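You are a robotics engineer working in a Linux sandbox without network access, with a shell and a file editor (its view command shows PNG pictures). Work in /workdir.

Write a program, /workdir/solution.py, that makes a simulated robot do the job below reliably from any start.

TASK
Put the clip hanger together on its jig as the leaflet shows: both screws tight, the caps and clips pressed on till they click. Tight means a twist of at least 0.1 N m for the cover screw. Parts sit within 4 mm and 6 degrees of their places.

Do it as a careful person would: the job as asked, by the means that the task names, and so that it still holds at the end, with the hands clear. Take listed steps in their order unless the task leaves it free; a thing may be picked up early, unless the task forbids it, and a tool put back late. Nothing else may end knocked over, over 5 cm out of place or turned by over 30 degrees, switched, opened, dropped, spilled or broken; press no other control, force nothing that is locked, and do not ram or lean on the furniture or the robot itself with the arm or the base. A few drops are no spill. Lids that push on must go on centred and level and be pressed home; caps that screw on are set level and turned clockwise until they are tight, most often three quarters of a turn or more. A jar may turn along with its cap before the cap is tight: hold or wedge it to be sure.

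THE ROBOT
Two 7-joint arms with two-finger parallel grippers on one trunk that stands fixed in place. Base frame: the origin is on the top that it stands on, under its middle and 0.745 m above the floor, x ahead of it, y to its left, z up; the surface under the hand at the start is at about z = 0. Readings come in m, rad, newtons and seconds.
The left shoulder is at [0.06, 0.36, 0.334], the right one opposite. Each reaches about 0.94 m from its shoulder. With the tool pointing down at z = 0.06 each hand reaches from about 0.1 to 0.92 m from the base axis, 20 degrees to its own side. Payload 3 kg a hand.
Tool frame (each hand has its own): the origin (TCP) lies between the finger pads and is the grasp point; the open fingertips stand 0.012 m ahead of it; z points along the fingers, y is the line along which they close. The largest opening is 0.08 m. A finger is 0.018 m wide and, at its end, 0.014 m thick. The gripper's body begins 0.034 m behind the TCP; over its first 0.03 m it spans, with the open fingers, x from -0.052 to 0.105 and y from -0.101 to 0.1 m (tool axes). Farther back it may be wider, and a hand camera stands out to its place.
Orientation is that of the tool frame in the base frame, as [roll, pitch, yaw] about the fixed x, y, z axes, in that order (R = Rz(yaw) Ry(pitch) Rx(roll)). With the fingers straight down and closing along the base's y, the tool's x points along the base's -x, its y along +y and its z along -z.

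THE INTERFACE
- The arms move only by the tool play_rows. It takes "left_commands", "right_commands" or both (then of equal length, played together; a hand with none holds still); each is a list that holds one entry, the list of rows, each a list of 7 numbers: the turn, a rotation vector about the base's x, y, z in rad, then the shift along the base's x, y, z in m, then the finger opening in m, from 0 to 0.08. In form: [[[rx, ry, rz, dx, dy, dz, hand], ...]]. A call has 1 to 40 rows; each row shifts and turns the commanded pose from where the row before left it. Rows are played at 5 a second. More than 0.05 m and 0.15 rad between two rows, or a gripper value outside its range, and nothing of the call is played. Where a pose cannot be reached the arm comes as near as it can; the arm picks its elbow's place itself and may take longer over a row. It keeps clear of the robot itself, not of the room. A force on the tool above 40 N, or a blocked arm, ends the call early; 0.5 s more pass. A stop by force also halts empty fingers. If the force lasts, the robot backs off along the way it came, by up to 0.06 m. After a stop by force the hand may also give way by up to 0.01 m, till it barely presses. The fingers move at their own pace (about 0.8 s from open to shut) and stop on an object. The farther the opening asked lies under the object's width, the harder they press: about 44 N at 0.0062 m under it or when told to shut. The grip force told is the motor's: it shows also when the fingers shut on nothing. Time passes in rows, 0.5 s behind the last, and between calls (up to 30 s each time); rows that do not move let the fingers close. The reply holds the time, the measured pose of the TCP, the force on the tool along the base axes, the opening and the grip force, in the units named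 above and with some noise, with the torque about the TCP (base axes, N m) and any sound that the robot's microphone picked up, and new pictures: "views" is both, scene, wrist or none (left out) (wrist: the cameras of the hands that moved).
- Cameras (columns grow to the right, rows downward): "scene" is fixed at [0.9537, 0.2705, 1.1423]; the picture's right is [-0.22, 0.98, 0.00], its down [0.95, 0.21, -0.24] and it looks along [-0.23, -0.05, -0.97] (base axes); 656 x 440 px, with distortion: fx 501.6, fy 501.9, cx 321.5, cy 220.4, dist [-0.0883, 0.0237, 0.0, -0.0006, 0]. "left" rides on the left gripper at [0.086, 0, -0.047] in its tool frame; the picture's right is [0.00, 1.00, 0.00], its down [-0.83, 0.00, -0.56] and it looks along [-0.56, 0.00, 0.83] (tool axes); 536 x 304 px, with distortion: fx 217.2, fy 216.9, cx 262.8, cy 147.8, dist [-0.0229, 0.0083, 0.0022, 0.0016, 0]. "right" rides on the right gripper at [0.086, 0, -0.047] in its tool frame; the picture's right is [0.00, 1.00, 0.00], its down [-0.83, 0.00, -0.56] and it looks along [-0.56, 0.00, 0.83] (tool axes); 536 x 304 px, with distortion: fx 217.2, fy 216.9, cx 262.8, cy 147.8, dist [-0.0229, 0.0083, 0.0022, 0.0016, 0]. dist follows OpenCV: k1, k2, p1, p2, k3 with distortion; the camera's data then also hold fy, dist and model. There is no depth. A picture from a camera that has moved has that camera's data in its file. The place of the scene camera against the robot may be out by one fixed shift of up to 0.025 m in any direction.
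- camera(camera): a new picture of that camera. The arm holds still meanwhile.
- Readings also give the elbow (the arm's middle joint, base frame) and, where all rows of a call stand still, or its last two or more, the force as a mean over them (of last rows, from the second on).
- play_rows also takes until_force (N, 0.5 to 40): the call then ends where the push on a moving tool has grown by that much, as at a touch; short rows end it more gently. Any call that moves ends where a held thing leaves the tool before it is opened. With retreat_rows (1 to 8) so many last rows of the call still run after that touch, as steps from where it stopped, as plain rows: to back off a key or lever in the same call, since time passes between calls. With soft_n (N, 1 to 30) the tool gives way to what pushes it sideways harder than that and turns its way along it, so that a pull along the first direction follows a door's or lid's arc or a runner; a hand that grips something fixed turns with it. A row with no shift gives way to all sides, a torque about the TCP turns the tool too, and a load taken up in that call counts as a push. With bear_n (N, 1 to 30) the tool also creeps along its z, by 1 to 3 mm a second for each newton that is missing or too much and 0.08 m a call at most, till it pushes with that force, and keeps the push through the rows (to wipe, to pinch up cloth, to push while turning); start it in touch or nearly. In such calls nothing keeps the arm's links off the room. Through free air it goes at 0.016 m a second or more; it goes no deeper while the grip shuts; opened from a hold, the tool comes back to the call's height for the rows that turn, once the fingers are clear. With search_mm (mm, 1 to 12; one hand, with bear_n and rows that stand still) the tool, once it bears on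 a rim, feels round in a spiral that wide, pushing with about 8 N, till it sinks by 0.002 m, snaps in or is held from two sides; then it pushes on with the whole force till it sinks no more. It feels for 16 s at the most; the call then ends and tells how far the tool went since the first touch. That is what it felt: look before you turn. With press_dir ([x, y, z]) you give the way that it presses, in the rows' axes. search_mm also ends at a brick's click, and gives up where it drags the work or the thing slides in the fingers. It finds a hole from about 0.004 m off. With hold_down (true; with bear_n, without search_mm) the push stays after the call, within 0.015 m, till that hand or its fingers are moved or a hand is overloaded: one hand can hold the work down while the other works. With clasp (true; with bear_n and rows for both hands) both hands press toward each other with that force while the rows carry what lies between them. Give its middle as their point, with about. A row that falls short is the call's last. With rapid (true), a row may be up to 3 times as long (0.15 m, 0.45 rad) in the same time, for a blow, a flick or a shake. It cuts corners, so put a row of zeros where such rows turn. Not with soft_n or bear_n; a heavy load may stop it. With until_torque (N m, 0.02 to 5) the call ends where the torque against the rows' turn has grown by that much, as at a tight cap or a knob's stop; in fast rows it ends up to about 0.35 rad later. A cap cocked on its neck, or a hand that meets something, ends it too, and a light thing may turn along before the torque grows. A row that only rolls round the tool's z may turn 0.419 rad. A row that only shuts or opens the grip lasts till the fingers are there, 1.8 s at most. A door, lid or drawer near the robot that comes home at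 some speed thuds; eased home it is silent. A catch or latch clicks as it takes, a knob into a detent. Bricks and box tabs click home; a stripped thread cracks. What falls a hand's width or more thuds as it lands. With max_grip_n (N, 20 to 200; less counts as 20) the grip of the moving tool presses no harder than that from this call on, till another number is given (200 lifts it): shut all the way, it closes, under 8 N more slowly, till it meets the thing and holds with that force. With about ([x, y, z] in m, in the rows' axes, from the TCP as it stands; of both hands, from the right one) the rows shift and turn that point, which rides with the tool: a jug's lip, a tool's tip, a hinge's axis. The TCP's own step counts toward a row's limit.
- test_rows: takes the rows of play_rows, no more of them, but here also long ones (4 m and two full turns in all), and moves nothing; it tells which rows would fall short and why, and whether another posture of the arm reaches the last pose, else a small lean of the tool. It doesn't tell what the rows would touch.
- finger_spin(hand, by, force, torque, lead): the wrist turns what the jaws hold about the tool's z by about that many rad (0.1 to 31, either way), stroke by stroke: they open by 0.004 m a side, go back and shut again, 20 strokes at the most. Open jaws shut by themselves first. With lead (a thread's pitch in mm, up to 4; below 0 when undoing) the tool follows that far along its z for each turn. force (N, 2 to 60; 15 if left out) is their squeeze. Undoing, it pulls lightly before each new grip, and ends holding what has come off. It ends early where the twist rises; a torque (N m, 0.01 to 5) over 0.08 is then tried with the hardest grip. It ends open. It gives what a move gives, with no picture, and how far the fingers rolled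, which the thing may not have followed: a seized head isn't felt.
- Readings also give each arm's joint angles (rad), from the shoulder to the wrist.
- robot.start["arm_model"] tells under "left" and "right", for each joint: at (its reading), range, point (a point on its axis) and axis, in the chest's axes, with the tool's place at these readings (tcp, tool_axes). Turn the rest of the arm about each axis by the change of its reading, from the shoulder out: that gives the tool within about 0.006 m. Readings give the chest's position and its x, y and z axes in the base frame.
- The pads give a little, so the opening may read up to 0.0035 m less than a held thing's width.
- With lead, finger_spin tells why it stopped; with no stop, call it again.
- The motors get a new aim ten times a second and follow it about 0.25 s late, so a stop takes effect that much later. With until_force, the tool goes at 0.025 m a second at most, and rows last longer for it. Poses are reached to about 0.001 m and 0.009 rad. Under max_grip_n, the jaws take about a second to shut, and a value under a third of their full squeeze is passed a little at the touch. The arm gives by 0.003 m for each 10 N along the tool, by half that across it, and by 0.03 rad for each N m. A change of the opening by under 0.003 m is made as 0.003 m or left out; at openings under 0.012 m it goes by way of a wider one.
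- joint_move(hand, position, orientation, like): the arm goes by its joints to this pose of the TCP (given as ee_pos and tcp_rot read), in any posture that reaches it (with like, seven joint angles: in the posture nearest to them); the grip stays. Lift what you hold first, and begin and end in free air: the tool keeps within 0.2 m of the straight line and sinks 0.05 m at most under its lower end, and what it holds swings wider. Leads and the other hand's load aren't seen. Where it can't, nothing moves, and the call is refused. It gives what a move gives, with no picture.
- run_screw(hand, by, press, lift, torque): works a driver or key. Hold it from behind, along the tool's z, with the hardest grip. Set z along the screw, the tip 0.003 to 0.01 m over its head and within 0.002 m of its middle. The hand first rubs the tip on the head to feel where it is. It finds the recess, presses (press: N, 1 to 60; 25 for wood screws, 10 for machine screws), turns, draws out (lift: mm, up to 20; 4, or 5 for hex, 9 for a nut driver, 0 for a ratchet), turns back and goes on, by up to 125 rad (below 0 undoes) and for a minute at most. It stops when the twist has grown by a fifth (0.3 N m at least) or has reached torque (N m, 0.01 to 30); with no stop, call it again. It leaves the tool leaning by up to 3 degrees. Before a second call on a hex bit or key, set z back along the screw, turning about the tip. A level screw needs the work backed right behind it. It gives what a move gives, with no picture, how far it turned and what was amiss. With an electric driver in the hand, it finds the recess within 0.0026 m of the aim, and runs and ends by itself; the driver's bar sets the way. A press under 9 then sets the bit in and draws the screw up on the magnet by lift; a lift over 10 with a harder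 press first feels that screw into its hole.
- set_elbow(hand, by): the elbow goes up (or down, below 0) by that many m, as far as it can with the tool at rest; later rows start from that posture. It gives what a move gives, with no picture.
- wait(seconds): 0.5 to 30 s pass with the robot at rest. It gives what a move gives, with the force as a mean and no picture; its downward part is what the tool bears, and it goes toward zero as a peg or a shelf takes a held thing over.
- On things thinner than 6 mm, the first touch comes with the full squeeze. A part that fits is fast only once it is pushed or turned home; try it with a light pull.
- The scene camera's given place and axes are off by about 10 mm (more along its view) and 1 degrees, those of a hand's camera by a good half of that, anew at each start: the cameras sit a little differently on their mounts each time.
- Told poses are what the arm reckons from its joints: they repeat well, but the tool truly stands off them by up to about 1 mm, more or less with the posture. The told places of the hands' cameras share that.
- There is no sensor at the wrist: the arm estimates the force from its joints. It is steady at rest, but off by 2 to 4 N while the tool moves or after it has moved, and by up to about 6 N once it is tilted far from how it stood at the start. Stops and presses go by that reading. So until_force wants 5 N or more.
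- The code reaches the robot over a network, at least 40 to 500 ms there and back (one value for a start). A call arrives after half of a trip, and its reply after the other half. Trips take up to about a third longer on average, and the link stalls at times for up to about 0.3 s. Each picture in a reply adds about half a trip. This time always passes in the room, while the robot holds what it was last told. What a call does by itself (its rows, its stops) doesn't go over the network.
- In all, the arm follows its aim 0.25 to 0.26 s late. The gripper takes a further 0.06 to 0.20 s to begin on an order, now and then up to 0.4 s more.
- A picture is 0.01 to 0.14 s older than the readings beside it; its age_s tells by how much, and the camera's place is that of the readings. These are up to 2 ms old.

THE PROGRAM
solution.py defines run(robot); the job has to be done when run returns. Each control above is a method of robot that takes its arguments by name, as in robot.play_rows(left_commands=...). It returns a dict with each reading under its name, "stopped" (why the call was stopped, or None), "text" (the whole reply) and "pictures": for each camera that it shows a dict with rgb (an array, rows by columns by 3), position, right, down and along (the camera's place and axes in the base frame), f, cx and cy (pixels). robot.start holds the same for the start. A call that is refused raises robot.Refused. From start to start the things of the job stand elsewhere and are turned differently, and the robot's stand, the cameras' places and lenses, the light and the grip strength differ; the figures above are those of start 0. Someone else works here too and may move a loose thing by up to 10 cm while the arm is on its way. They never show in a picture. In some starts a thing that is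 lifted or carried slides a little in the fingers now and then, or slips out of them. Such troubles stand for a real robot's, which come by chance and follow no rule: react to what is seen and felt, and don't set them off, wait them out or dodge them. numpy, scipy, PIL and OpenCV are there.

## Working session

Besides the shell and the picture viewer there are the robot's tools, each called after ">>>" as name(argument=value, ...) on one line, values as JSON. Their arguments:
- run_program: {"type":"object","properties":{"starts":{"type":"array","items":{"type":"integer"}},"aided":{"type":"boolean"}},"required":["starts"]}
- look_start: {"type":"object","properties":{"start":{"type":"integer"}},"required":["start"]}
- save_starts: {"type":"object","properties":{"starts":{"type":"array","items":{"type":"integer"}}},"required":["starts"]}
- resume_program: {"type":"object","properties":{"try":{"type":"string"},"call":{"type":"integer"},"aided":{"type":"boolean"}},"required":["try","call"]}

Start 0 reads:
time_s: 0.0
left_ee_pos: [0.5815, 0.3801, 0.3514]
left_tcp_rot: [-3.14, -0.002, -3.14]
left_contact_force: [0.0, 0.0, 0.0]
left_torque: [0.0, 0.0, 0.0]
left_gripper_width: 0.08
left_grasp_force: 0.1
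left_joint angles: [-0.021, -0.089, -0.017, 2.124, 0.0, 1.11, -0.037]
left_elbow: [0.1142, 0.363, 0.656]
right_ee_pos: [0.5745, -0.0423, 0.2796]
right_tcp_rot: [3.141, 0.0, -3.142]
right_contact_force: [0.0, 0.0, 0.0]
right_torque: [0.0, 0.0, 0.0]
right_gripper_width: 0.08
right_grasp_force: 0.0
right_joint angles: [0.463, 0.22, 0.096, 1.923, -0.024, 1.0, 0.571]
right_elbow: [0.1901, -0.286, 0.6249]
chest position: [-0.0001, 0.0, 0.3339]
chest axes: [[1.0, -0.0002, 0.0], [0.0002, 1.0, 0.0], [0.0, 0.0, 1.0]]
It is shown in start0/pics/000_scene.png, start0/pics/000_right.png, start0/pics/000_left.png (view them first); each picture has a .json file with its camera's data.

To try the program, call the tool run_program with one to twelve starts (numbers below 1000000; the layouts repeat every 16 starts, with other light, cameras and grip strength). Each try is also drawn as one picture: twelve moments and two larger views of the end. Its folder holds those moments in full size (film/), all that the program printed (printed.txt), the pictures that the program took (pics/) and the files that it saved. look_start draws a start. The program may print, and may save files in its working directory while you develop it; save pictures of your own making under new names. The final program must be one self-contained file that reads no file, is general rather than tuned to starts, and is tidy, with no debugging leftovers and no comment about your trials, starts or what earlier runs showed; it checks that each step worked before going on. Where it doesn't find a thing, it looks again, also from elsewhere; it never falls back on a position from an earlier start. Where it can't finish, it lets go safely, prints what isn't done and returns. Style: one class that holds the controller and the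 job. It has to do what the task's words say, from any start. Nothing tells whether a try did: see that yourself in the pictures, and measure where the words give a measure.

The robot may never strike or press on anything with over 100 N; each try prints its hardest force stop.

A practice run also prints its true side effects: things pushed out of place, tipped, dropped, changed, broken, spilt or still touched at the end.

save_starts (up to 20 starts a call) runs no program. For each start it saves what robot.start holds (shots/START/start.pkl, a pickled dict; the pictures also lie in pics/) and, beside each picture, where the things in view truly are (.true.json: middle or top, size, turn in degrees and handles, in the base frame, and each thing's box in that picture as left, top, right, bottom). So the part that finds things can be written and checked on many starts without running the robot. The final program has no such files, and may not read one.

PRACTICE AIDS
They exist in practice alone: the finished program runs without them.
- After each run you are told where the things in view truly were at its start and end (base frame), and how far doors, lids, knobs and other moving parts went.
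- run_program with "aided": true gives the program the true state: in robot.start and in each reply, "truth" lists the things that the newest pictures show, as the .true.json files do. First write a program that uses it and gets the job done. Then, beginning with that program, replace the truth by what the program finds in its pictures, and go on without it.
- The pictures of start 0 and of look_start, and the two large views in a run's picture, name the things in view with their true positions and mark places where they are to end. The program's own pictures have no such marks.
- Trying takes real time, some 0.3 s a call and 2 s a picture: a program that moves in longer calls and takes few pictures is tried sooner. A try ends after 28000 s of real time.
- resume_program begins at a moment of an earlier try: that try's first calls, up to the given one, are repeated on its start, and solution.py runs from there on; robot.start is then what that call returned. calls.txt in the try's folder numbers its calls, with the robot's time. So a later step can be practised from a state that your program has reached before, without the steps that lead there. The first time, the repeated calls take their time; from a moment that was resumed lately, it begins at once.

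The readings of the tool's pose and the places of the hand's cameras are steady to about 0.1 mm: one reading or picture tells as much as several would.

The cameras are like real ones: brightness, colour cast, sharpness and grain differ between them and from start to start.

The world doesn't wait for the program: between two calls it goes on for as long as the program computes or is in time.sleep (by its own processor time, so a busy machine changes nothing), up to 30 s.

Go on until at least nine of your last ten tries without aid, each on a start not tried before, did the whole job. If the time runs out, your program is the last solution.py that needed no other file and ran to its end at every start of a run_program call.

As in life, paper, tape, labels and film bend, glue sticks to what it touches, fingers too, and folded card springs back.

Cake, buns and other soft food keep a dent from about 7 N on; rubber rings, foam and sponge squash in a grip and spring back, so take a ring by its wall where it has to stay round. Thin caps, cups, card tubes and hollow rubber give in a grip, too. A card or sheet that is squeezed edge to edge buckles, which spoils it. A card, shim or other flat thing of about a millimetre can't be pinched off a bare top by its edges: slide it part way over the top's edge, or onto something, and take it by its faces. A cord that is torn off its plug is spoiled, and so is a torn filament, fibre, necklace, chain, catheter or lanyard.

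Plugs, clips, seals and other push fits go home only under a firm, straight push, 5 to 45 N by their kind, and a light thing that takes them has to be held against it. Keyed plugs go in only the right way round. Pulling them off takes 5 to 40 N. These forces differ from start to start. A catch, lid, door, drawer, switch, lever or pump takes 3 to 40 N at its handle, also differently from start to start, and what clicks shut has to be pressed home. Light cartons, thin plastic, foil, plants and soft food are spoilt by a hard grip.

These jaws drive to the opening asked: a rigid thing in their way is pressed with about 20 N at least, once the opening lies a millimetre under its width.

```bash
cd /workdir; ls -laR . | head -50; cat start0/pics/*.json; nproc; free -g; python3 -V
```

```text
.:
total 16
drwxr-xr-x  4 agent agent 4096 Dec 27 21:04 .
drwxr-xr-x 22 root  root  4096 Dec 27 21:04 ..
drwxr-xr-x  2 agent agent 4096 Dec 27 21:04 pics
drwxr-xr-x  3 agent agent 4096 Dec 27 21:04 start0

./pics:
total 8
drwxr-xr-x 2 agent agent 4096 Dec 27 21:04 .
drwxr-xr-x 4 agent agent 4096 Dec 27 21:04 ..

./start0:
total 12
drwxr-xr-x 3 agent agent 4096 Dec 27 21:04 .
drwxr-xr-x 4 agent agent 4096 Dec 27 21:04 ..
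drwxr-xr-x 2 agent agent 4096 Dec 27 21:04 pics

./start0/pics:
total 820
drwxr-xr-x 2 agent agent   4096 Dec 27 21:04 .
drwxr-xr-x 3 agent agent   4096 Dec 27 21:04 ..
-rw-r--r-- 1 agent agent    274 Jan  1  1970 000_left.json
-rw-r--r-- 1 agent agent 206638 Jan  1  1970 000_left.png
-rw-r--r-- 1 agent agent    273 Jan  1  1970 000_right.json
-rw-r--r-- 1 agent agent 242408 Jan  1  1970 000_right.png
-rw-r--r-- 1 agent agent    274 Jan  1  1970 000_scene.json
-rw-r--r-- 1 agent agent 363978 Jan  1  1970 000_scene.png
{"position": [0.4962, 0.3806, 0.3998], "right": [-0.0033, 1.0, -0.0009], "down": [0.8286, 0.0031, 0.5598], "along": [0.5598, 0.0011, -0.8286], "f": 217.2, "cx": 262.8, "cy": 147.8, "fy": 216.9, "dist": [-0.0229, 0.0083, 0.0022, 0.0016, 0], "model": "radial", "age_s": 0.042}{"position": [0.4889, -0.0422, 0.3261], "right": [-0.0003, 1.0, 0.0001], "down": [0.8269, 0.0002, 0.5624], "along": [0.5624, 0.0002, -0.8269], "f": 217.2, "cx": 262.8, "cy": 147.8, "fy": 216.9, "dist": [-0.0229, 0.0083, 0.0022, 0.0016, 0], "model": "radial", "age_s": 0.04}{"position": [0.9537, 0.2705, 1.1423], "right": [-0.2202, 0.9755, 0.0], "down": [0.9476, 0.2139, -0.2372], "along": [-0.2313, -0.0522, -0.9715], "f": 501.6, "cx": 321.5, "cy": 220.4, "fy": 501.9, "dist": [-0.0883, 0.0237, 0.0, -0.0006, 0], "model": "radial", "age_s": 0.051}2
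               total        used        free      shared  buff/cache   available
Mem:               3           0           3           0           0           3
Swap:              0           0           0
Python 3.13.15
```

View /workdir/start0/pics/000_scene.png

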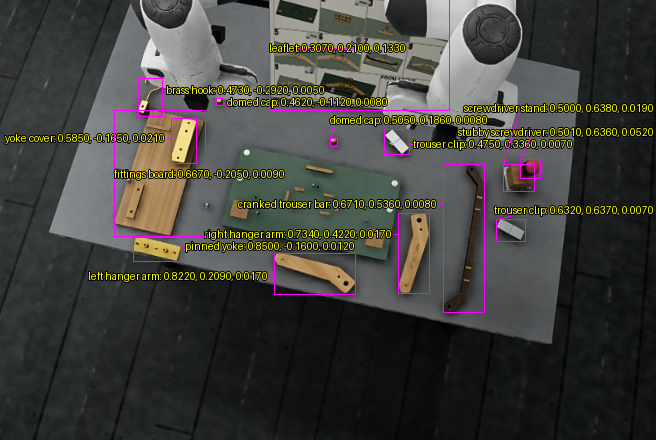

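View /workdir/start0/pics/000_right.png

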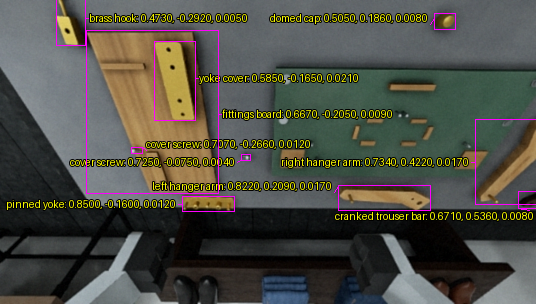

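View /workdir/start0/pics/000_left.png

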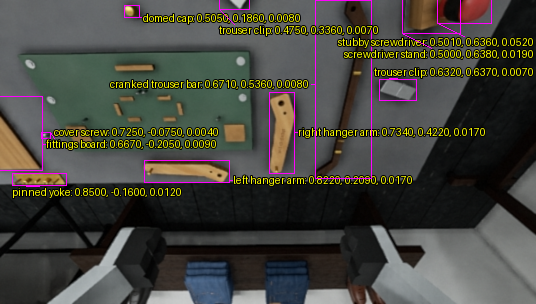

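>>> save_starts(starts=[0,1,2,3,4,5,6,7,8,9,10,11,12,13,14,15])

```text
shots/0: start.pkl, pics/000_scene.true.json, pics/000_right.true.json, pics/000_left.true.json
shots/1: start.pkl, pics/000_scene.true.json, pics/000_right.true.json, pics/000_left.true.json
shots/2: start.pkl, pics/000_scene.true.json, pics/000_right.true.json, pics/000_left.true.json
shots/3: start.pkl, pics/000_scene.true.json, pics/000_right.true.json, pics/000_left.true.json
shots/4: start.pkl, pics/000_scene.true.json, pics/000_right.true.json, pics/000_left.true.json
shots/5: start.pkl, pics/000_scene.true.json, pics/000_right.true.json, pics/000_left.true.json
shots/6: start.pkl, pics/000_scene.true.json, pics/000_right.true.json, pics/000_left.true.json
shots/7: start.pkl, pics/000_scene.true.json, pics/000_right.true.json, pics/000_left.true.json
shots/8: start.pkl, pics/000_scene.true.json, pics/000_right.true.json, pics/000_left.true.json
shots/9: start.pkl, pics/000_scene.true.json, pics/000_right.true.json, pics/000_left.true.json
shots/10: start.pkl, pics/000_scene.true.json, pics/000_right.true.json, pics/000_left.true.json
shots/11: start.pkl, pics/000_scene.true.json, pics/000_right.true.json, pics/000_left.true.json
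shots/12: start.pkl, pics/000_scene.true.json, pics/000_right.true.json, pics/000_left.true.json
shots/13: start.pkl, pics/000_scene.true.json, pics/000_right.true.json, pics/000_left.true.json
shots/14: start.pkl, pics/000_scene.true.json, pics/000_right.true.json, pics/000_left.true.json
shots/15: start.pkl, pics/000_scene.true.json, pics/000_right.true.json, pics/000_left.true.json
```

```bash
cd /workdir; ls -R shots/0; cat shots/0/pics/000_scene.true.json; echo; python3 -c "
import pickle
s=pickle.load(open('shots/0/start.pkl','rb'))
for k,v in s.items():
    if k=='pictures':
        for c,p in v.items(): print(c,{a:(b if a!='rgb' else b.shape) for a,b in p.items()})
    else: print(k,v)
"; pip list 2>/dev/null
```

```text
shots/0:
pics
start.pkl

shots/0/pics:
000_left.json
000_left.png
000_left.true.json
000_right.json
000_right.png
000_right.true.json
000_scene.json
000_scene.png
000_scene.true.json
{"time_s": 0.0, "things": [{"name": "pinned yoke", "centre": [0.85, -0.16, 0.012], "size": [0.11, 0.034, 0.023], "yaw": 89.0, "tilt": 0, "foot_top_z": [0.0, 0.023], "box": [133, 237, 181, 261]}, {"name": "brass hook", "centre": [0.473, -0.292, 0.005], "size": [0.054, 0.121, 0.014], "yaw": 87.0, "tilt": 3, "foot_top_z": [-0.005, 0.016], "box": [138, 78, 162, 116]}, {"name": "left hanger arm", "centre": [0.822, 0.209, 0.017], "size": [0.175, 0.093, 0.033], "yaw": 59.0, "tilt": 0, "foot_top_z": [0.0, 0.033], "box": [274, 253, 355, 294]}, {"name": "right hanger arm", "centre": [0.734, 0.422, 0.017], "size": [0.175, 0.093, 0.033], "yaw": 21.0, "tilt": 0, "foot_top_z": [0.0, 0.033], "box": [398, 213, 429, 293]}, {"name": "yoke cover", "centre": [0.585, -0.165, 0.021], "size": [0.11, 0.034, 0.005], "yaw": 180.0, "tilt": 0, "foot_top_z": [0.018, 0.023], "box": [171, 118, 196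, 163]}, {"name": "cranked trouser bar", "centre": [0.671, 0.536, 0.008], "size": [0.354, 0.045, 0.015], "yaw": 180.0, "tilt": 0, "foot_top_z": [0.0, 0.015], "box": [443, 164, 484, 312]}, {"name": "cover screw", "centre": [0.725, -0.075, 0.004], "size": [0.011, 0.011, 0.015], "yaw": -48.0, "tilt": 74, "foot_top_z": [-0.004, 0.013]}, {"name": "cover screw", "centre": [0.707, -0.266, 0.012], "size": [0.011, 0.011, 0.015], "yaw": 18.0, "tilt": 74, "foot_top_z": [0.004, 0.021]}, {"name": "domed cap", "centre": [0.462, -0.112, 0.008], "size": [0.016, 0.016, 0.016], "yaw": -164.0, "tilt": 0, "foot_top_z": [0.0, 0.016], "box": [216, 98, 223, 105]}, {"name": "trouser clip", "centre": [0.632, 0.637, 0.007], "size": [0.024, 0.064, 0.014], "yaw": 163.0, "tilt": 0, "foot_top_z": [0.0, 0.014], "box": [496, 219, 525, 241]}, {"name": "domed cap", "centre": [0.505, 0.186, 0.008], "size": [0.016, 0.016, 0.016], "yaw": -133.0, "tilt": 0, "foot_top_z": [0.0, 0.016], "box": [330, 138, 337, 146]}, {"name": "trouser clip", "centre": [0.475, 0.336, 0.007], "size": [0.024, 0.064, 0.014], "yaw": -39.0, "tilt": 0, "foot_top_z": [0.0, 0.014], "box": [384, 129, 409, 154]}, {"name": "fittings board", "centre": [0.667, -0.205, 0.009], "size": [0.14, 0.295, 0.018], "yaw": 90.0, "tilt": 0, "foot_top_z": [0.0, 0.018], "box": [114, 110, 205, 236]}, {"name": "stubby screwdriver", "centre": [0.501, 0.636, 0.052], "size": [0.095, 0.036, 0.033], "yaw": -77.0, "tilt": 82, "foot_top_z": [0.003, 0.102], "handles": [[0.5, 0.64, 0.078]], "box": [520, 159, 540, 178]}, {"name": "leaflet", "centre": [0.307, 0.21, 0.133], "size": [0.42, 0.193, 0.265], "yaw": 95.0, "tilt": 0, "foot_top_z": [0.0, 0.265], "box": [269, -16, 449, 110]}, {"name": "screwdriver stand", "centre": [0.5, 0.638, 0.019], "size": [0.06, 0.06, 0.038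], "yaw": 106.0, "tilt": 0, "foot_top_z": [0.0, 0.038], "box": [503, 164, 534, 191]}]}
stopped None
text time_s: 0.0
left_ee_pos: [0.5815, 0.3801, 0.3514]
left_tcp_rot: [-3.14, -0.002, -3.14]
left_contact_force: [0.0, 0.0, 0.0]
left_torque: [0.0, 0.0, 0.0]
left_gripper_width: 0.08
left_grasp_force: 0.1
left_joint angles: [-0.021, -0.089, -0.017, 2.124, 0.0, 1.11, -0.037]
left_elbow: [0.1142, 0.363, 0.656]
right_ee_pos: [0.5745, -0.0423, 0.2796]
right_tcp_rot: [3.141, 0.0, -3.142]
right_contact_force: [0.0, 0.0, 0.0]
right_torque: [0.0, 0.0, 0.0]
right_gripper_width: 0.08
right_grasp_force: 0.0
right_joint angles: [0.463, 0.22, 0.096, 1.923, -0.024, 1.0, 0.571]
right_elbow: [0.1901, -0.286, 0.6249]
chest position: [-0.0001, 0.0, 0.3339]
chest axes: [[1.0, -0.0002, 0.0], [0.0002, 1.0, 0.0], [0.0, 0.0, 1.0]]
time_s 0.0
left_ee_pos [0.5815, 0.3801, 0.3514]
left_tcp_rot [-3.14, -0.002, -3.14]
left_contact_force [0.0, 0.0, 0.0]
left_torque [0.0, 0.0, 0.0]
left_gripper_width 0.08
left_grasp_force 0.1
left_joint angles [-0.021, -0.089, -0.017, 2.124, 0.0, 1.11, -0.037]
left_elbow [0.1142, 0.363, 0.656]
right_ee_pos [0.5745, -0.0423, 0.2796]
right_tcp_rot [3.141, 0.0, -3.142]
right_contact_force [0.0, 0.0, 0.0]
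right_torque [0.0, 0.0, 0.0]
right_gripper_width 0.08
right_grasp_force 0.0
right_joint angles [0.463, 0.22, 0.096, 1.923, -0.024, 1.0, 0.571]
right_elbow [0.1901, -0.286, 0.6249]
chest position [-0.0001, 0.0, 0.3339]
chest axes [[1.0, -0.0002, 0.0], [0.0002, 1.0, 0.0], [0.0, 0.0, 1.0]]
scene {'position': array([0.9537, 0.2705, 1.1423]), 'right': array([-0.2202,  0.9755,  0.    ]), 'down': array([ 0.9476,  0.2139, -0.2372]), 'along': array([-0.2313, -0.0522, -0.9715]), 'f': 501.6, 'cx': 321.5, 'cy': 220.4, 'fy': 501.9, 'dist': array([-0.0883,  0.0237,  0.    , -0.0006,  0.    ]), 'model': 'radial', 'age_s': 0.051, 'rgb': (440, 656, 3)}
right {'position': array([ 0.4889, -0.0422,  0.3261]), 'right': array([-3.e-04,  1.e+00,  1.e-04]), 'down': array([8.269e-01, 2.000e-04, 5.624e-01]), 'along': array([ 5.624e-01,  2.000e-04, -8.269e-01]), 'f': 217.2, 'cx': 262.8, 'cy': 147.8, 'fy': 216.9, 'dist': array([-0.0229,  0.0083,  0.0022,  0.0016,  0.    ]), 'model': 'radial', 'age_s': 0.04, 'rgb': (304, 536, 3)}
left {'position': array([0.4962, 0.3806, 0.3998]), 'right': array([-3.3e-03,  1.0e+00, -9.0e-04]), 'down': array([0.8286, 0.0031, 0.5598]), 'along': array([ 0.5598,  0.0011, -0.8286]), 'f': 217.2, 'cx': 262.8, 'cy': 147.8, 'fy': 216.9, 'dist': array([-0.0229,  0.0083,  0.0022,  0.0016,  0.    ]), 'model': 'radial', 'age_s': 0.042, 'rgb': (304, 536, 3)}
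arm_model {'left': {'at': [-0.02164, -0.08954, -0.0171, 2.12319, -0.00052, 1.1102, -0.03578], 'range': [[-2.86234, 2.86234], [-1.72788, 1.72788], [-2.86234, 2.86234], [0.10472, 3.03687], [-2.86234, 2.86234], [-0.57596, 3.12414], [-3.64774, 2.07694]], 'point': [[0.06, 0.36, 0.0], [0.06, 0.36, 0.0], [0.0318, 0.3594, 0.3148], [0.1139, 0.3626, 0.3221], [0.494, 0.3771, 0.2245], [0.494, 0.3771, 0.2245], [0.5817, 0.3804, 0.1172]], 'axis': [[0.0, 0.0, -1.0], [-0.0217, 0.9998, 0.0], [0.0893, 0.0019, -0.996], [-0.0387, 0.9993, -0.0015], [-0.8941, -0.0339, 0.4466], [-0.0384, 0.9993, -0.001], [0.0024, 0.0011, 1.0]], 'slides': [False, False, False, False, False, False, False], 'tcp': [0.5815, 0.3803, 0.0172], 'tool_axes': [[-1.0, -0.0027, 0.0024], [-0.0027, 1.0, -0.0011], [-0.0024, -0.0011, -1.0]]}, 'right': {'at': [0.46338, 0.21921, 0.09582, 1.92318, -0.02496, 0.9999, 0.57055], 'range': [[-2.86234, 2.86234], [-1.72788, 1.72788], [-2.86234, 2.86234], [0.10472, 3.03687], [-2.86234, 2.86234], [-0.57596, 3.12414], [-3.64774, 2.07694]], 'point': [[0.06, -0.36, 0.0], [0.06, -0.36, 0.0], [0.1215, -0.3293, 0.3085], [0.1896, -0.2864, 0.2906], [0.5003, -0.0896, 0.1527], [0.5003, -0.0896, 0.1527], [0.5744, -0.0421, 0.0457]], 'axis': [[0.0, 0.0, 1.0], [-0.447, 0.8946, 0.0], [0.1945, 0.0972, 0.9761], [-0.5285, 0.8487, 0.0208], [0.7084, 0.4544, -0.5401], [-0.54, 0.8417, -0.0002], [0.0005, 0.0, -1.0]], 'slides': [False, False, False, False, False, False, False], 'tcp': [0.5744, -0.0421, -0.0543], 'tool_axes': [[-1.0, 0.0002, -0.0005], [0.0002, 1.0, 0.0], [0.0005, 0.0, -1.0]]}}
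```

```bash
cd /workdir; mkdir -p v; python3 -c "
from PIL import Image
for n in (0,):
    im=Image.open(f'shots/{n}/pics/000_scene.png'); im.resize((1968,1320),Image.LANCZOS).save('v/a.png')
W=Image.new('RGB',(656*3,440*3))
for i in range(9):
    W.paste(Image.open(f'shots/{i+1}/pics/000_scene.png'),(656*(i%3),440*(i//3)))
W.save('v/b.png')
"; pip list 2>/dev/null; python3 -c "import cv2,scipy,numpy;print(cv2.__version__,scipy.__version__,numpy.__version__)"; which gcc g++ cc
```

```text
4.12.0 1.16.1 2.3.5which: no gcc in (/usr/local/sbin:/usr/local/bin:/usr/sbin:/usr/bin:/sbin:/bin)
which: no g++ in (/usr/local/sbin:/usr/local/bin:/usr/sbin:/usr/bin:/sbin:/bin)
which: no cc in (/usr/local/sbin:/usr/local/bin:/usr/sbin:/usr/bin:/sbin:/bin)
```

View /workdir/v/a.png

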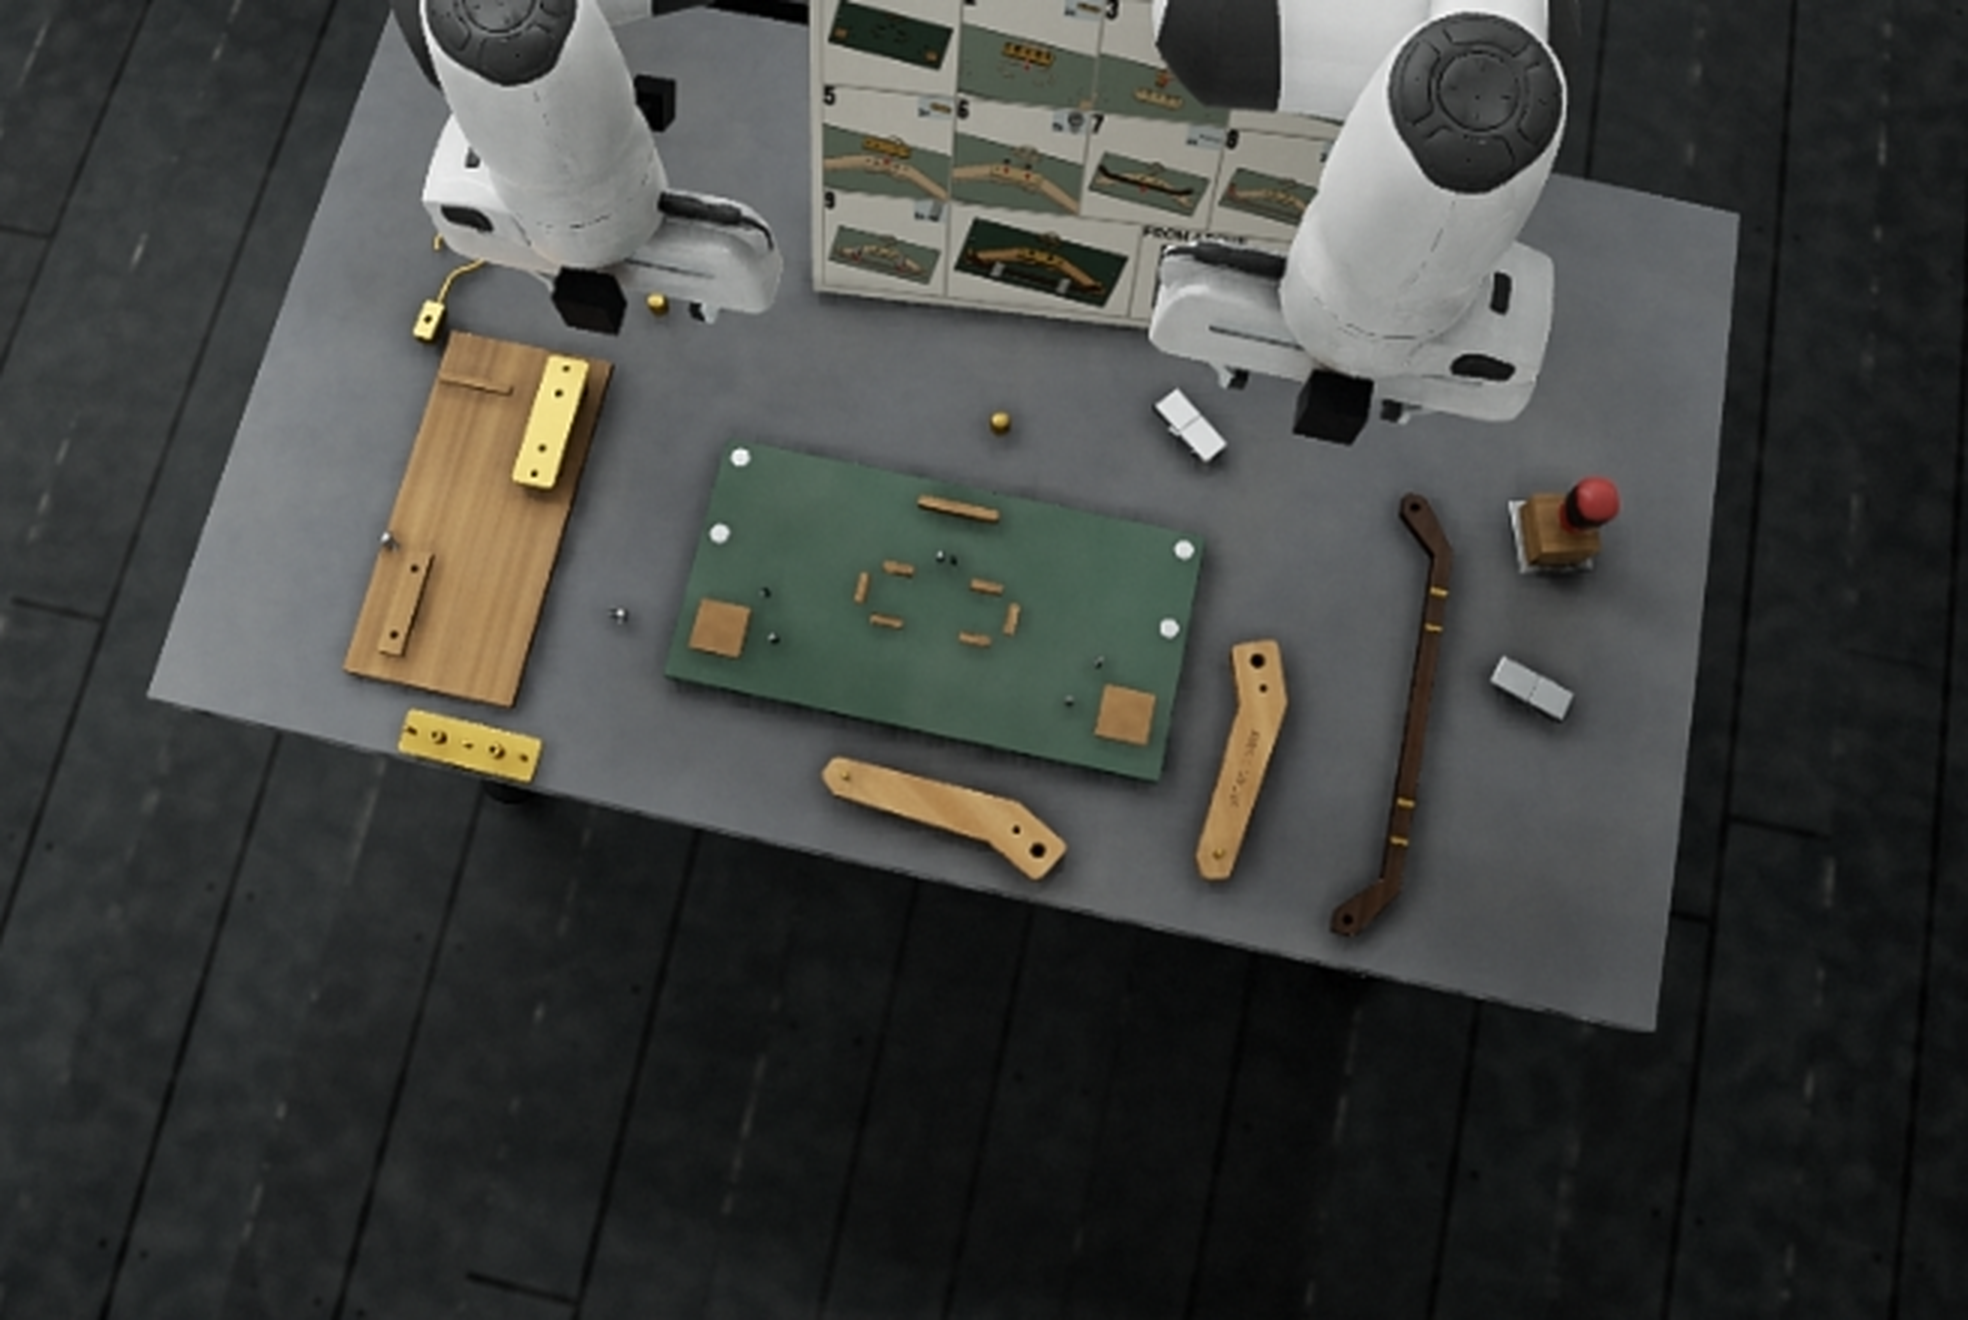

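View /workdir/v/b.png

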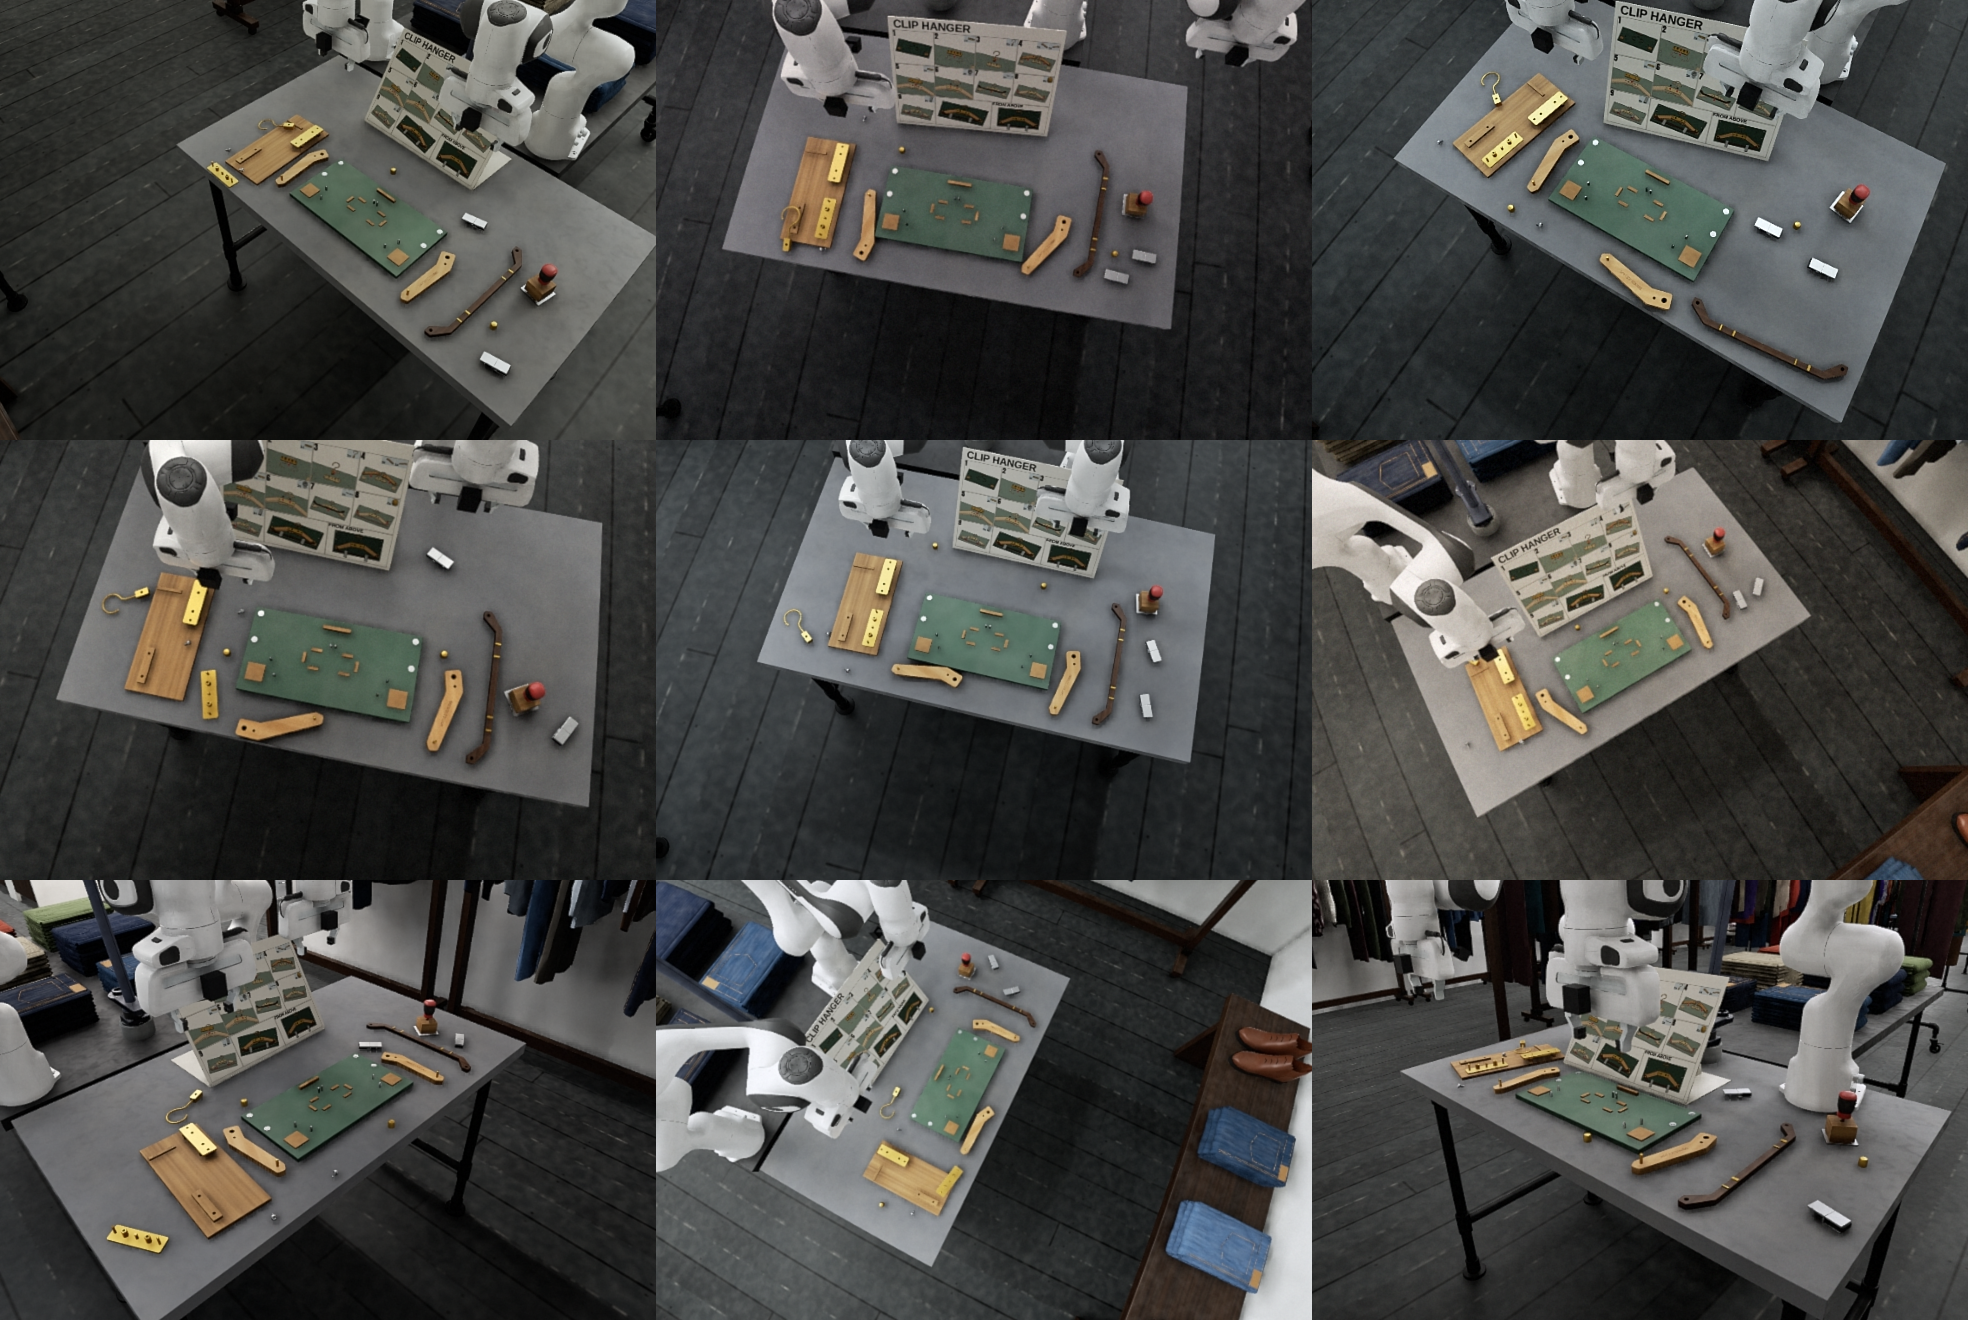

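```bash
cd /workdir; cat > lst.py <<'E'
import json,sys,collections,pickle
R=collections.defaultdict(list)
for n in range(16):
    seen={}
    for c in ('scene','left','right'):
        for t in json.load(open(f'shots/{n}/pics/000_{c}.true.json'))['things']:
            seen[(t['name'],tuple(t['centre']))]=t
    for (nm,_),t in seen.items(): R[nm].append((n,t))
for nm,L in R.items():
    print(nm,{tuple(t['size']) for _,t in L})
    print('  '+'; '.join(f"{n}:{t['centre'][0]*1000:.0f},{t['centre'][1]*1000:.0f},{t['centre'][2]*1000:.0f} y{t['yaw']:.0f}"+(f" t{t['tilt']}" if t['tilt'] else '') for n,t in L))
for n in range(16):
    s=pickle.load(open(f'shots/{n}/start.pkl','rb'))
    print(n,s['left_ee_pos'],s['right_ee_pos'],s['chest position'],s['arm_model']['left']['point'][0],s['pictures']['scene']['position'],s['pictures']['left']['f'],s['pictures']['left']['rgb'].shape)
E
python3 lst.py
```

```text
pinned yoke {(0.11, 0.034, 0.023)}
  0:850,-160,12 y89; 1:848,-220,12 y90; 2:740,-165,20 y180; 3:712,-198,20 y167; 4:788,-81,12 y18; 5:703,-140,20 y-178; 6:670,-174,20 y177; 7:707,-360,12 y-149; 8:797,-156,20 y-101; 9:461,-384,20 y164; 10:658,-159,20 y176; 11:760,-114,19 y10 t17; 12:740,-165,20 y180; 13:834,-100,12 y-81; 14:488,-75,12 y-53; 15:532,-346,12 y161
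brass hook {(0.054, 0.121, 0.014)}
  0:473,-292,5 y87 t3; 1:602,-273,11 y-152 t9; 2:784,-252,17 y97 t4; 3:576,-331,9 y143 t7; 4:603,-342,5 y-151 t3; 5:744,-346,5 y142 t3; 6:415,-261,10 y121 t9; 7:438,-97,5 y-159 t3; 8:482,-6,5 y-177 t3; 9:294,-452,10 y-35 t3; 10:524,-315,5 y103 t3; 11:734,-345,5 y129 t3; 12:603,-331,5 y-121 t3; 13:679,-353,5 y138 t3; 14:543,-318,11 y77 t6; 15:775,-348,5 y-114 t3
left hanger arm {(0.175, 0.093, 0.033)}
  0:822,209,17 y59; 1:672,-77,17 y157; 2:736,-52,17 y-18; 3:676,-74,17 y157; 4:824,91,17 y-94; 5:797,39,17 y70; 6:730,-77,17 y177; 7:676,-73,17 y158; 8:802,41,17 y62; 9:437,-232,17 y153; 10:808,26,17 y69; 11:848,26,17 y-117; 12:682,-75,17 y161; 13:628,-83,17 y139; 14:681,-75,17 y158; 15:809,-21,17 y53
right hanger arm {(0.175, 0.093, 0.033)}
  0:734,422,17 y21; 1:710,419,17 y24; 2:711,421,17 y-7; 3:830,252,17 y-73; 4:723,436,17 y14; 5:735,406,17 y14; 6:697,425,17 y18; 7:720,417,17 y27; 8:701,416,17 y27; 9:475,269,17 y11; 10:683,427,17 y178; 11:744,401,17 y15; 12:618,432,17 y179; 13:818,314,17 y92; 14:749,389,17 y7; 15:804,324,17 y-41
yoke cover {(0.11, 0.034, 0.005)}
  0:585,-165,21 y180; 1:576,-158,21 y-177; 2:585,-165,21 y180; 3:561,-164,21 y167; 4:585,-165,21 y-180; 5:548,-145,21 y-178; 6:516,-165,21 y177; 7:574,-145,21 y177; 8:585,-165,21 y-180; 9:312,-340,21 y164; 10:503,-149,21 y176; 11:612,-150,21 y-179; 12:585,-165,21 y-180; 13:585,-165,21 y-180; 14:517,-210,21 y-174; 15:585,-165,21 y180
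cranked trouser bar {(0.354, 0.045, 0.015)}
  0:671,536,8 y180; 1:655,533,8 y179; 2:602,532,8 y177; 3:800,561,8 y95; 4:650,520,8 y180; 5:650,520,8 y180; 6:559,531,8 y-179; 7:655,530,8 y-179; 8:650,520,8 y180; 9:413,386,8 y179; 10:645,518,8 y-179; 11:650,544,8 y179; 12:635,535,8 y179; 13:531,521,8 y176; 14:624,517,8 y178; 15:650,519,8 y180
cover screw {(0.011, 0.011, 0.015)}
  0:725,-75,4 y-48 t74; 0:707,-266,12 y18 t74; 1:803,-189,12 y-21 t74; 1:774,-292,4 y-16 t74; 3:827,-8,4 y-30 t74; 3:771,-353,4 y156 t74; 4:582,-60,4 y-54 t74; 4:684,-159,12 y-58 t74; 5:835,-176,4 y-62 t74; 5:744,-258,4 y-106 t74; 6:672,-365,4 y-49 t74; 6:747,-219,8 y15 t29; 7:839,-152,4 y103 t74; 7:843,3,4 y-34 t74; 8:734,-303,4 y90 t74; 8:555,-77,4 y15 t74; 9:567,-337,4 y-158 t74; 10:797,-215,4 y6 t74; 10:523,-213,12 y-106 t74; 11:466,-245,4 y80 t74; 11:449,-86,4 y36 t74; 12:817,-92,4 y2 t74; 12:641,-203,12 y-4 t74; 13:858,-227,4 y48 t74; 13:823,146,4 y113 t74; 14:843,-164,4 y-53 t74; 14:803,89,4 y-24 t74; 15:522,-90,4 y-59 t74; 15:535,-50,4 y121 t74
domed cap {(0.016, 0.016, 0.016)}
  0:462,-112,8 y-164; 0:505,186,8 y-133; 1:493,114,8 y-21; 1:707,608,8 y-143; 2:516,-6,8 y-47; 2:702,601,8 y-30; 3:828,-87,8 y-28; 3:524,508,8 y-52; 4:687,-65,8 y-89; 4:596,418,8 y148; 5:414,-38,8 y-111; 5:467,296,8 y-38; 6:519,94,8 y-150; 6:555,403,8 y79; 7:526,14,8 y72; 7:826,202,8 y-17; 8:627,-328,8 y13; 8:437,387,8 y-28; 9:540,103,8 y58; 9:279,542,8 y73; 10:496,203,8 y111; 10:562,415,8 y52; 11:465,-46,8 y2; 11:468,265,8 y-175; 12:471,225,8 y-8; 12:489,367,8 y-178; 13:467,70,8 y-127; 13:450,162,8 y-21; 14:485,134,8 y-78; 14:746,576,8 y-50; 15:495,-17,8 y-160; 15:831,444,8 y-32
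trouser clip {(0.024, 0.064, 0.014)}
  0:632,637,7 y163; 0:475,336,7 y-39; 1:783,666,7 y-168; 1:484,391,7 y-167; 2:761,612,7 y175; 2:697,680,7 y177; 3:565,453,7 y-178; 3:590,600,7 y4; 4:359,377,7 y-28; 4:719,703,7 y59; 5:748,630,7 y-72; 5:590,629,7 y-63; 6:698,673,7 y-139; 6:706,592,7 y80; 7:731,628,7 y31; 7:567,424,7 y-46; 8:683,600,7 y132; 8:559,690,7 y47; 9:470,557,7 y165; 9:167,211,7 y-133; 10:777,592,7 y-82; 10:495,299,7 y-174; 11:816,269,7 y14; 11:794,600,7 y83; 12:807,670,7 y56; 12:820,304,7 y126; 13:763,575,7 y49; 13:672,672,7 y24; 14:508,407,7 y-151; 14:625,649,7 y55; 15:764,623,7 y45; 15:511,335,7 y-178
fittings board {(0.14, 0.295, 0.018)}
  0:667,-205,9 y90; 1:661,-194,9 y93; 2:667,-205,9 y90; 3:633,-221,9 y77; 4:667,-205,9 y90; 5:632,-183,9 y92; 6:596,-210,9 y87; 7:654,-189,9 y87; 8:668,-205,9 y90; 9:380,-402,9 y74; 10:583,-194,9 y86; 11:695,-189,9 y91; 12:667,-205,9 y90; 13:667,-205,9 y90; 14:604,-240,9 y96; 15:667,-205,9 y90
stubby screwdriver {(0.095, 0.036, 0.033)}
  0:501,636,52 y-77 t82; 1:549,625,52 y-105 t82; 2:563,639,52 y-93 t82; 3:417,589,52 y-104 t82; 4:667,601,52 y-65 t82; 5:451,591,52 y-85 t82; 6:498,632,52 y-96 t82; 7:618,616,52 y-129 t82; 8:478,603,52 y-91 t82; 10:524,632,52 y-62 t82; 11:639,639,52 y-97 t82; 12:627,619,52 y-116 t82; 13:566,637,52 y-89 t82; 14:435,601,52 y-104 t82; 15:582,660,52 y-122 t82
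leaflet {(0.42, 0.193, 0.265)}
  0:307,210,133 y95; 1:291,108,133 y89; 2:326,165,133 y94; 3:368,149,133 y106; 4:308,56,133 y88; 5:310,223,133 y90; 6:389,185,133 y90; 7:307,201,133 y92; 8:298,218,133 y87; 10:304,168,133 y90; 11:302,179,133 y95; 12:319,205,133 y87; 13:305,227,133 y93; 14:311,253,133 y84; 15:313,72,133 y87
screwdriver stand {(0.06, 0.06, 0.038)}
  0:500,638,19 y106; 1:549,627,19 y78; 2:563,641,19 y91; 3:418,591,19 y79; 5:452,593,19 y98; 6:498,634,19 y88; 8:479,605,19 y92; 10:523,634,19 y121; 12:629,621,19 y68; 13:566,640,19 y95; 14:436,603,19 y80; 15:583,662,19 y62
0 [0.5815, 0.3801, 0.3514] [0.5745, -0.0423, 0.2796] [-0.0001, 0.0, 0.3339] [0.06, 0.36, 0.0] [0.9537 0.2705 1.1423] 217.2 (304, 536, 3)
1 [0.5651, 0.3774, 0.343] [0.5569, -0.0563, 0.3279] [-0.0001, 0.0001, 0.334] [0.06, 0.36, 0.0] [1.4343 0.8196 1.1244] 217.2 (304, 536, 3)
2 [0.2796, 0.718, 0.3015] [0.558, -0.0463, 0.3433] [-0.0001, 0.0002, 0.3338] [0.06, 0.36, 0.0] [0.9478 0.3029 1.1774] 217.2 (304, 536, 3)
3 [0.5037, 0.3088, 0.3245] [0.5523, -0.0913, 0.2767] [-0.0001, -0.0, 0.3341] [0.06, 0.36, 0.0] [1.0766 0.4021 1.1125] 217.2 (304, 536, 3)
4 [0.4259, 0.3631, 0.3403] [0.6087, -0.0412, 0.2624] [-0.0, 0.0002, 0.3341] [0.06, 0.36, 0.0] [0.9966 0.2445 1.135 ] 217.2 (304, 536, 3)
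5 [0.4701, 0.3353, 0.3433] [0.558, -0.0869, 0.3173] [0.0, 0.0, 0.334] [0.06, 0.36, 0.0] [1.1734 0.2631 1.4561] 217.2 (304, 536, 3)
6 [0.4283, 0.3605, 0.3428] [0.5565, -0.1273, 0.2623] [-0.0001, 0.0002, 0.334] [0.06, 0.36, 0.0] [0.98   0.0098 1.123 ] 217.2 (304, 536, 3)
7 [0.5125, 0.2789, 0.3242] [0.6636, -0.1195, 0.3411] [0.0001, -0.0001, 0.334] [0.06, 0.36, 0.0] [ 1.316  -0.4667  0.6932] 217.2 (304, 536, 3)
8 [0.4336, 0.3545, 0.3427] [0.5217, -0.0739, 0.3443] [-0.0001, -0.0001, 0.3341] [0.06, 0.36, 0.0] [ 0.8716 -0.1128  1.1222] 217.2 (304, 536, 3)
9 [0.6161, 0.2325, 0.2562] [0.6302, -0.2848, 0.2606] [-0.0001, -0.0, 0.3341] [0.06, 0.36, 0.0] [1.1073 0.7332 0.4884] 217.2 (304, 536, 3)
10 [0.5472, 0.4042, 0.2686] [0.5365, -0.0515, 0.2874] [0.0002, -0.0001, 0.3342] [0.06, 0.36, 0.0] [ 1.099  -0.7241  0.454 ] 217.2 (304, 536, 3)
11 [0.5943, 0.2977, 0.3247] [0.528, -0.1436, 0.2864] [-0.0, -0.0002, 0.334] [0.06, 0.36, 0.0] [ 1.1386 -0.4032  0.894 ] 217.2 (304, 536, 3)
12 [0.5436, 0.3753, 0.3091] [0.5738, -0.0844, 0.3249] [-0.0001, -0.0, 0.3339] [0.06, 0.36, 0.0] [0.9106 0.1344 1.1795] 217.2 (304, 536, 3)
13 [0.594, 0.3657, 0.281] [0.5797, -0.1708, 0.3374] [0.0, 0.0, 0.3339] [0.06, 0.36, 0.0] [ 1.2567 -0.6572  0.4725] 217.2 (304, 536, 3)
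14 [0.5222, 0.4223, 0.2476] [0.5586, -0.0451, 0.2782] [0.0001, 0.0001, 0.334] [0.06, 0.36, 0.0] [1.0662 0.1974 1.1026] 217.2 (304, 536, 3)
15 [0.5135, 0.4326, 0.3049] [0.5555, -0.0723, 0.2899] [0.0001, -0.0001, 0.3343] [0.06, 0.36, 0.0] [0.9237 0.3658 1.1082] 217.2 (304, 536, 3)
```

```bash
cd /workdir; cat > lib0.py <<'E'
import numpy as np, pickle, cv2
from scipy.spatial.transform import Rotation as Rot
def Rz(a): return Rot.from_euler('z',a).as_matrix()
def Ry(a): return Rot.from_euler('y',a).as_matrix()
def Rx(a): return Rot.from_euler('x',a).as_matrix()
DOWN=np.diag([-1.,1,-1])
D=np.radians
class B:
    def __init__(s,robot):
        s.r=robot; s.last=robot.start; s.n=0; s.w={h:robot.start[h+'_gripper_width'] for h in('left','right')}
    def pose(s,h):
        return np.array(s.last[h+'_ee_pos']),Rot.from_euler('xyz',s.last[h+'_tcp_rot']).as_matrix()
    def call(s,name,**k):
        s.last=getattr(s.r,name)(**k); return s.last
    def go(s,h,p=None,R=None,w=None,step=0.045,astep=0.14,still=0,**k):
        p0,R0=s.pose(h)
        p=p0 if p is None else np.array(p,float); R=R0 if R is None else R
        if w is not None: s.w[h]=w
        rv=Rot.from_matrix(R@R0.T).as_rotvec(); d=p-p0
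        n=int(max(1,np.ceil(np.linalg.norm(d)/step),np.ceil(np.linalg.norm(rv)/astep)))
        rows=[[*(rv/n),*(d/n),s.w[h]]]*n+[[0,0,0,0,0,0,s.w[h]]]*still
        while rows:
            r=s.call('play_rows',**{h+'_commands':[[[float(x) for x in q] for q in rows[:40]]]},**k); rows=rows[40:]
            if r['stopped']: print('STOP',r['stopped']); break
        return r
    def shot(s,c,tag=''):
        r=s.r.camera(camera=c); p=r['pictures'][c]; s.n+=1
        pickle.dump(dict(pic=p,read={k:v for k,v in r.items() if k!='pictures'},last={k:v for k,v in s.last.items() if k!='pictures'}),open(f'shot_{s.n:03d}_{tag}.pkl','wb'))
        cv2.imwrite(f'shot_{s.n:03d}_{tag}.png',p['rgb'][:,:,::-1])
        return p
E
cat > solution.py <<'E'
import sys; sys.path.insert(0,'/workdir')
exec(open('/workdir/lib0.py').read())
def run(robot):
    b=B(robot)
    print(robot.start.keys())
    print(robot.start.get('truth'))
    r=b.go('right',[0.5,-0.3,0.3])
    print(r['text']); print({k:v for k,v in r.items() if k not in('text','truth')})
    b.go('left',[0.55,0.25,0.3],Rz(D(90))@DOWN)
    print(b.last['left_joint angles'])
    b.go('left',[0.55,0.25,0.3],Rz(D(175))@DOWN)
    print(b.last['left_joint angles'])
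    R=Ry(D(25))@Rz(D(180))@DOWN
    b.go('left',[0.52,0.22,0.18],R); b.shot('left','leaf')
    print(b.last['text'])
    for z in (0.22,0.15,0.07):
      for y in (0.32,0.21,0.1):
        b.go('left',[0.45-(z-0.07)*0.3,y,z-0.02],R); b.shot('left','leaf')
E

```

```text
(no output)
```

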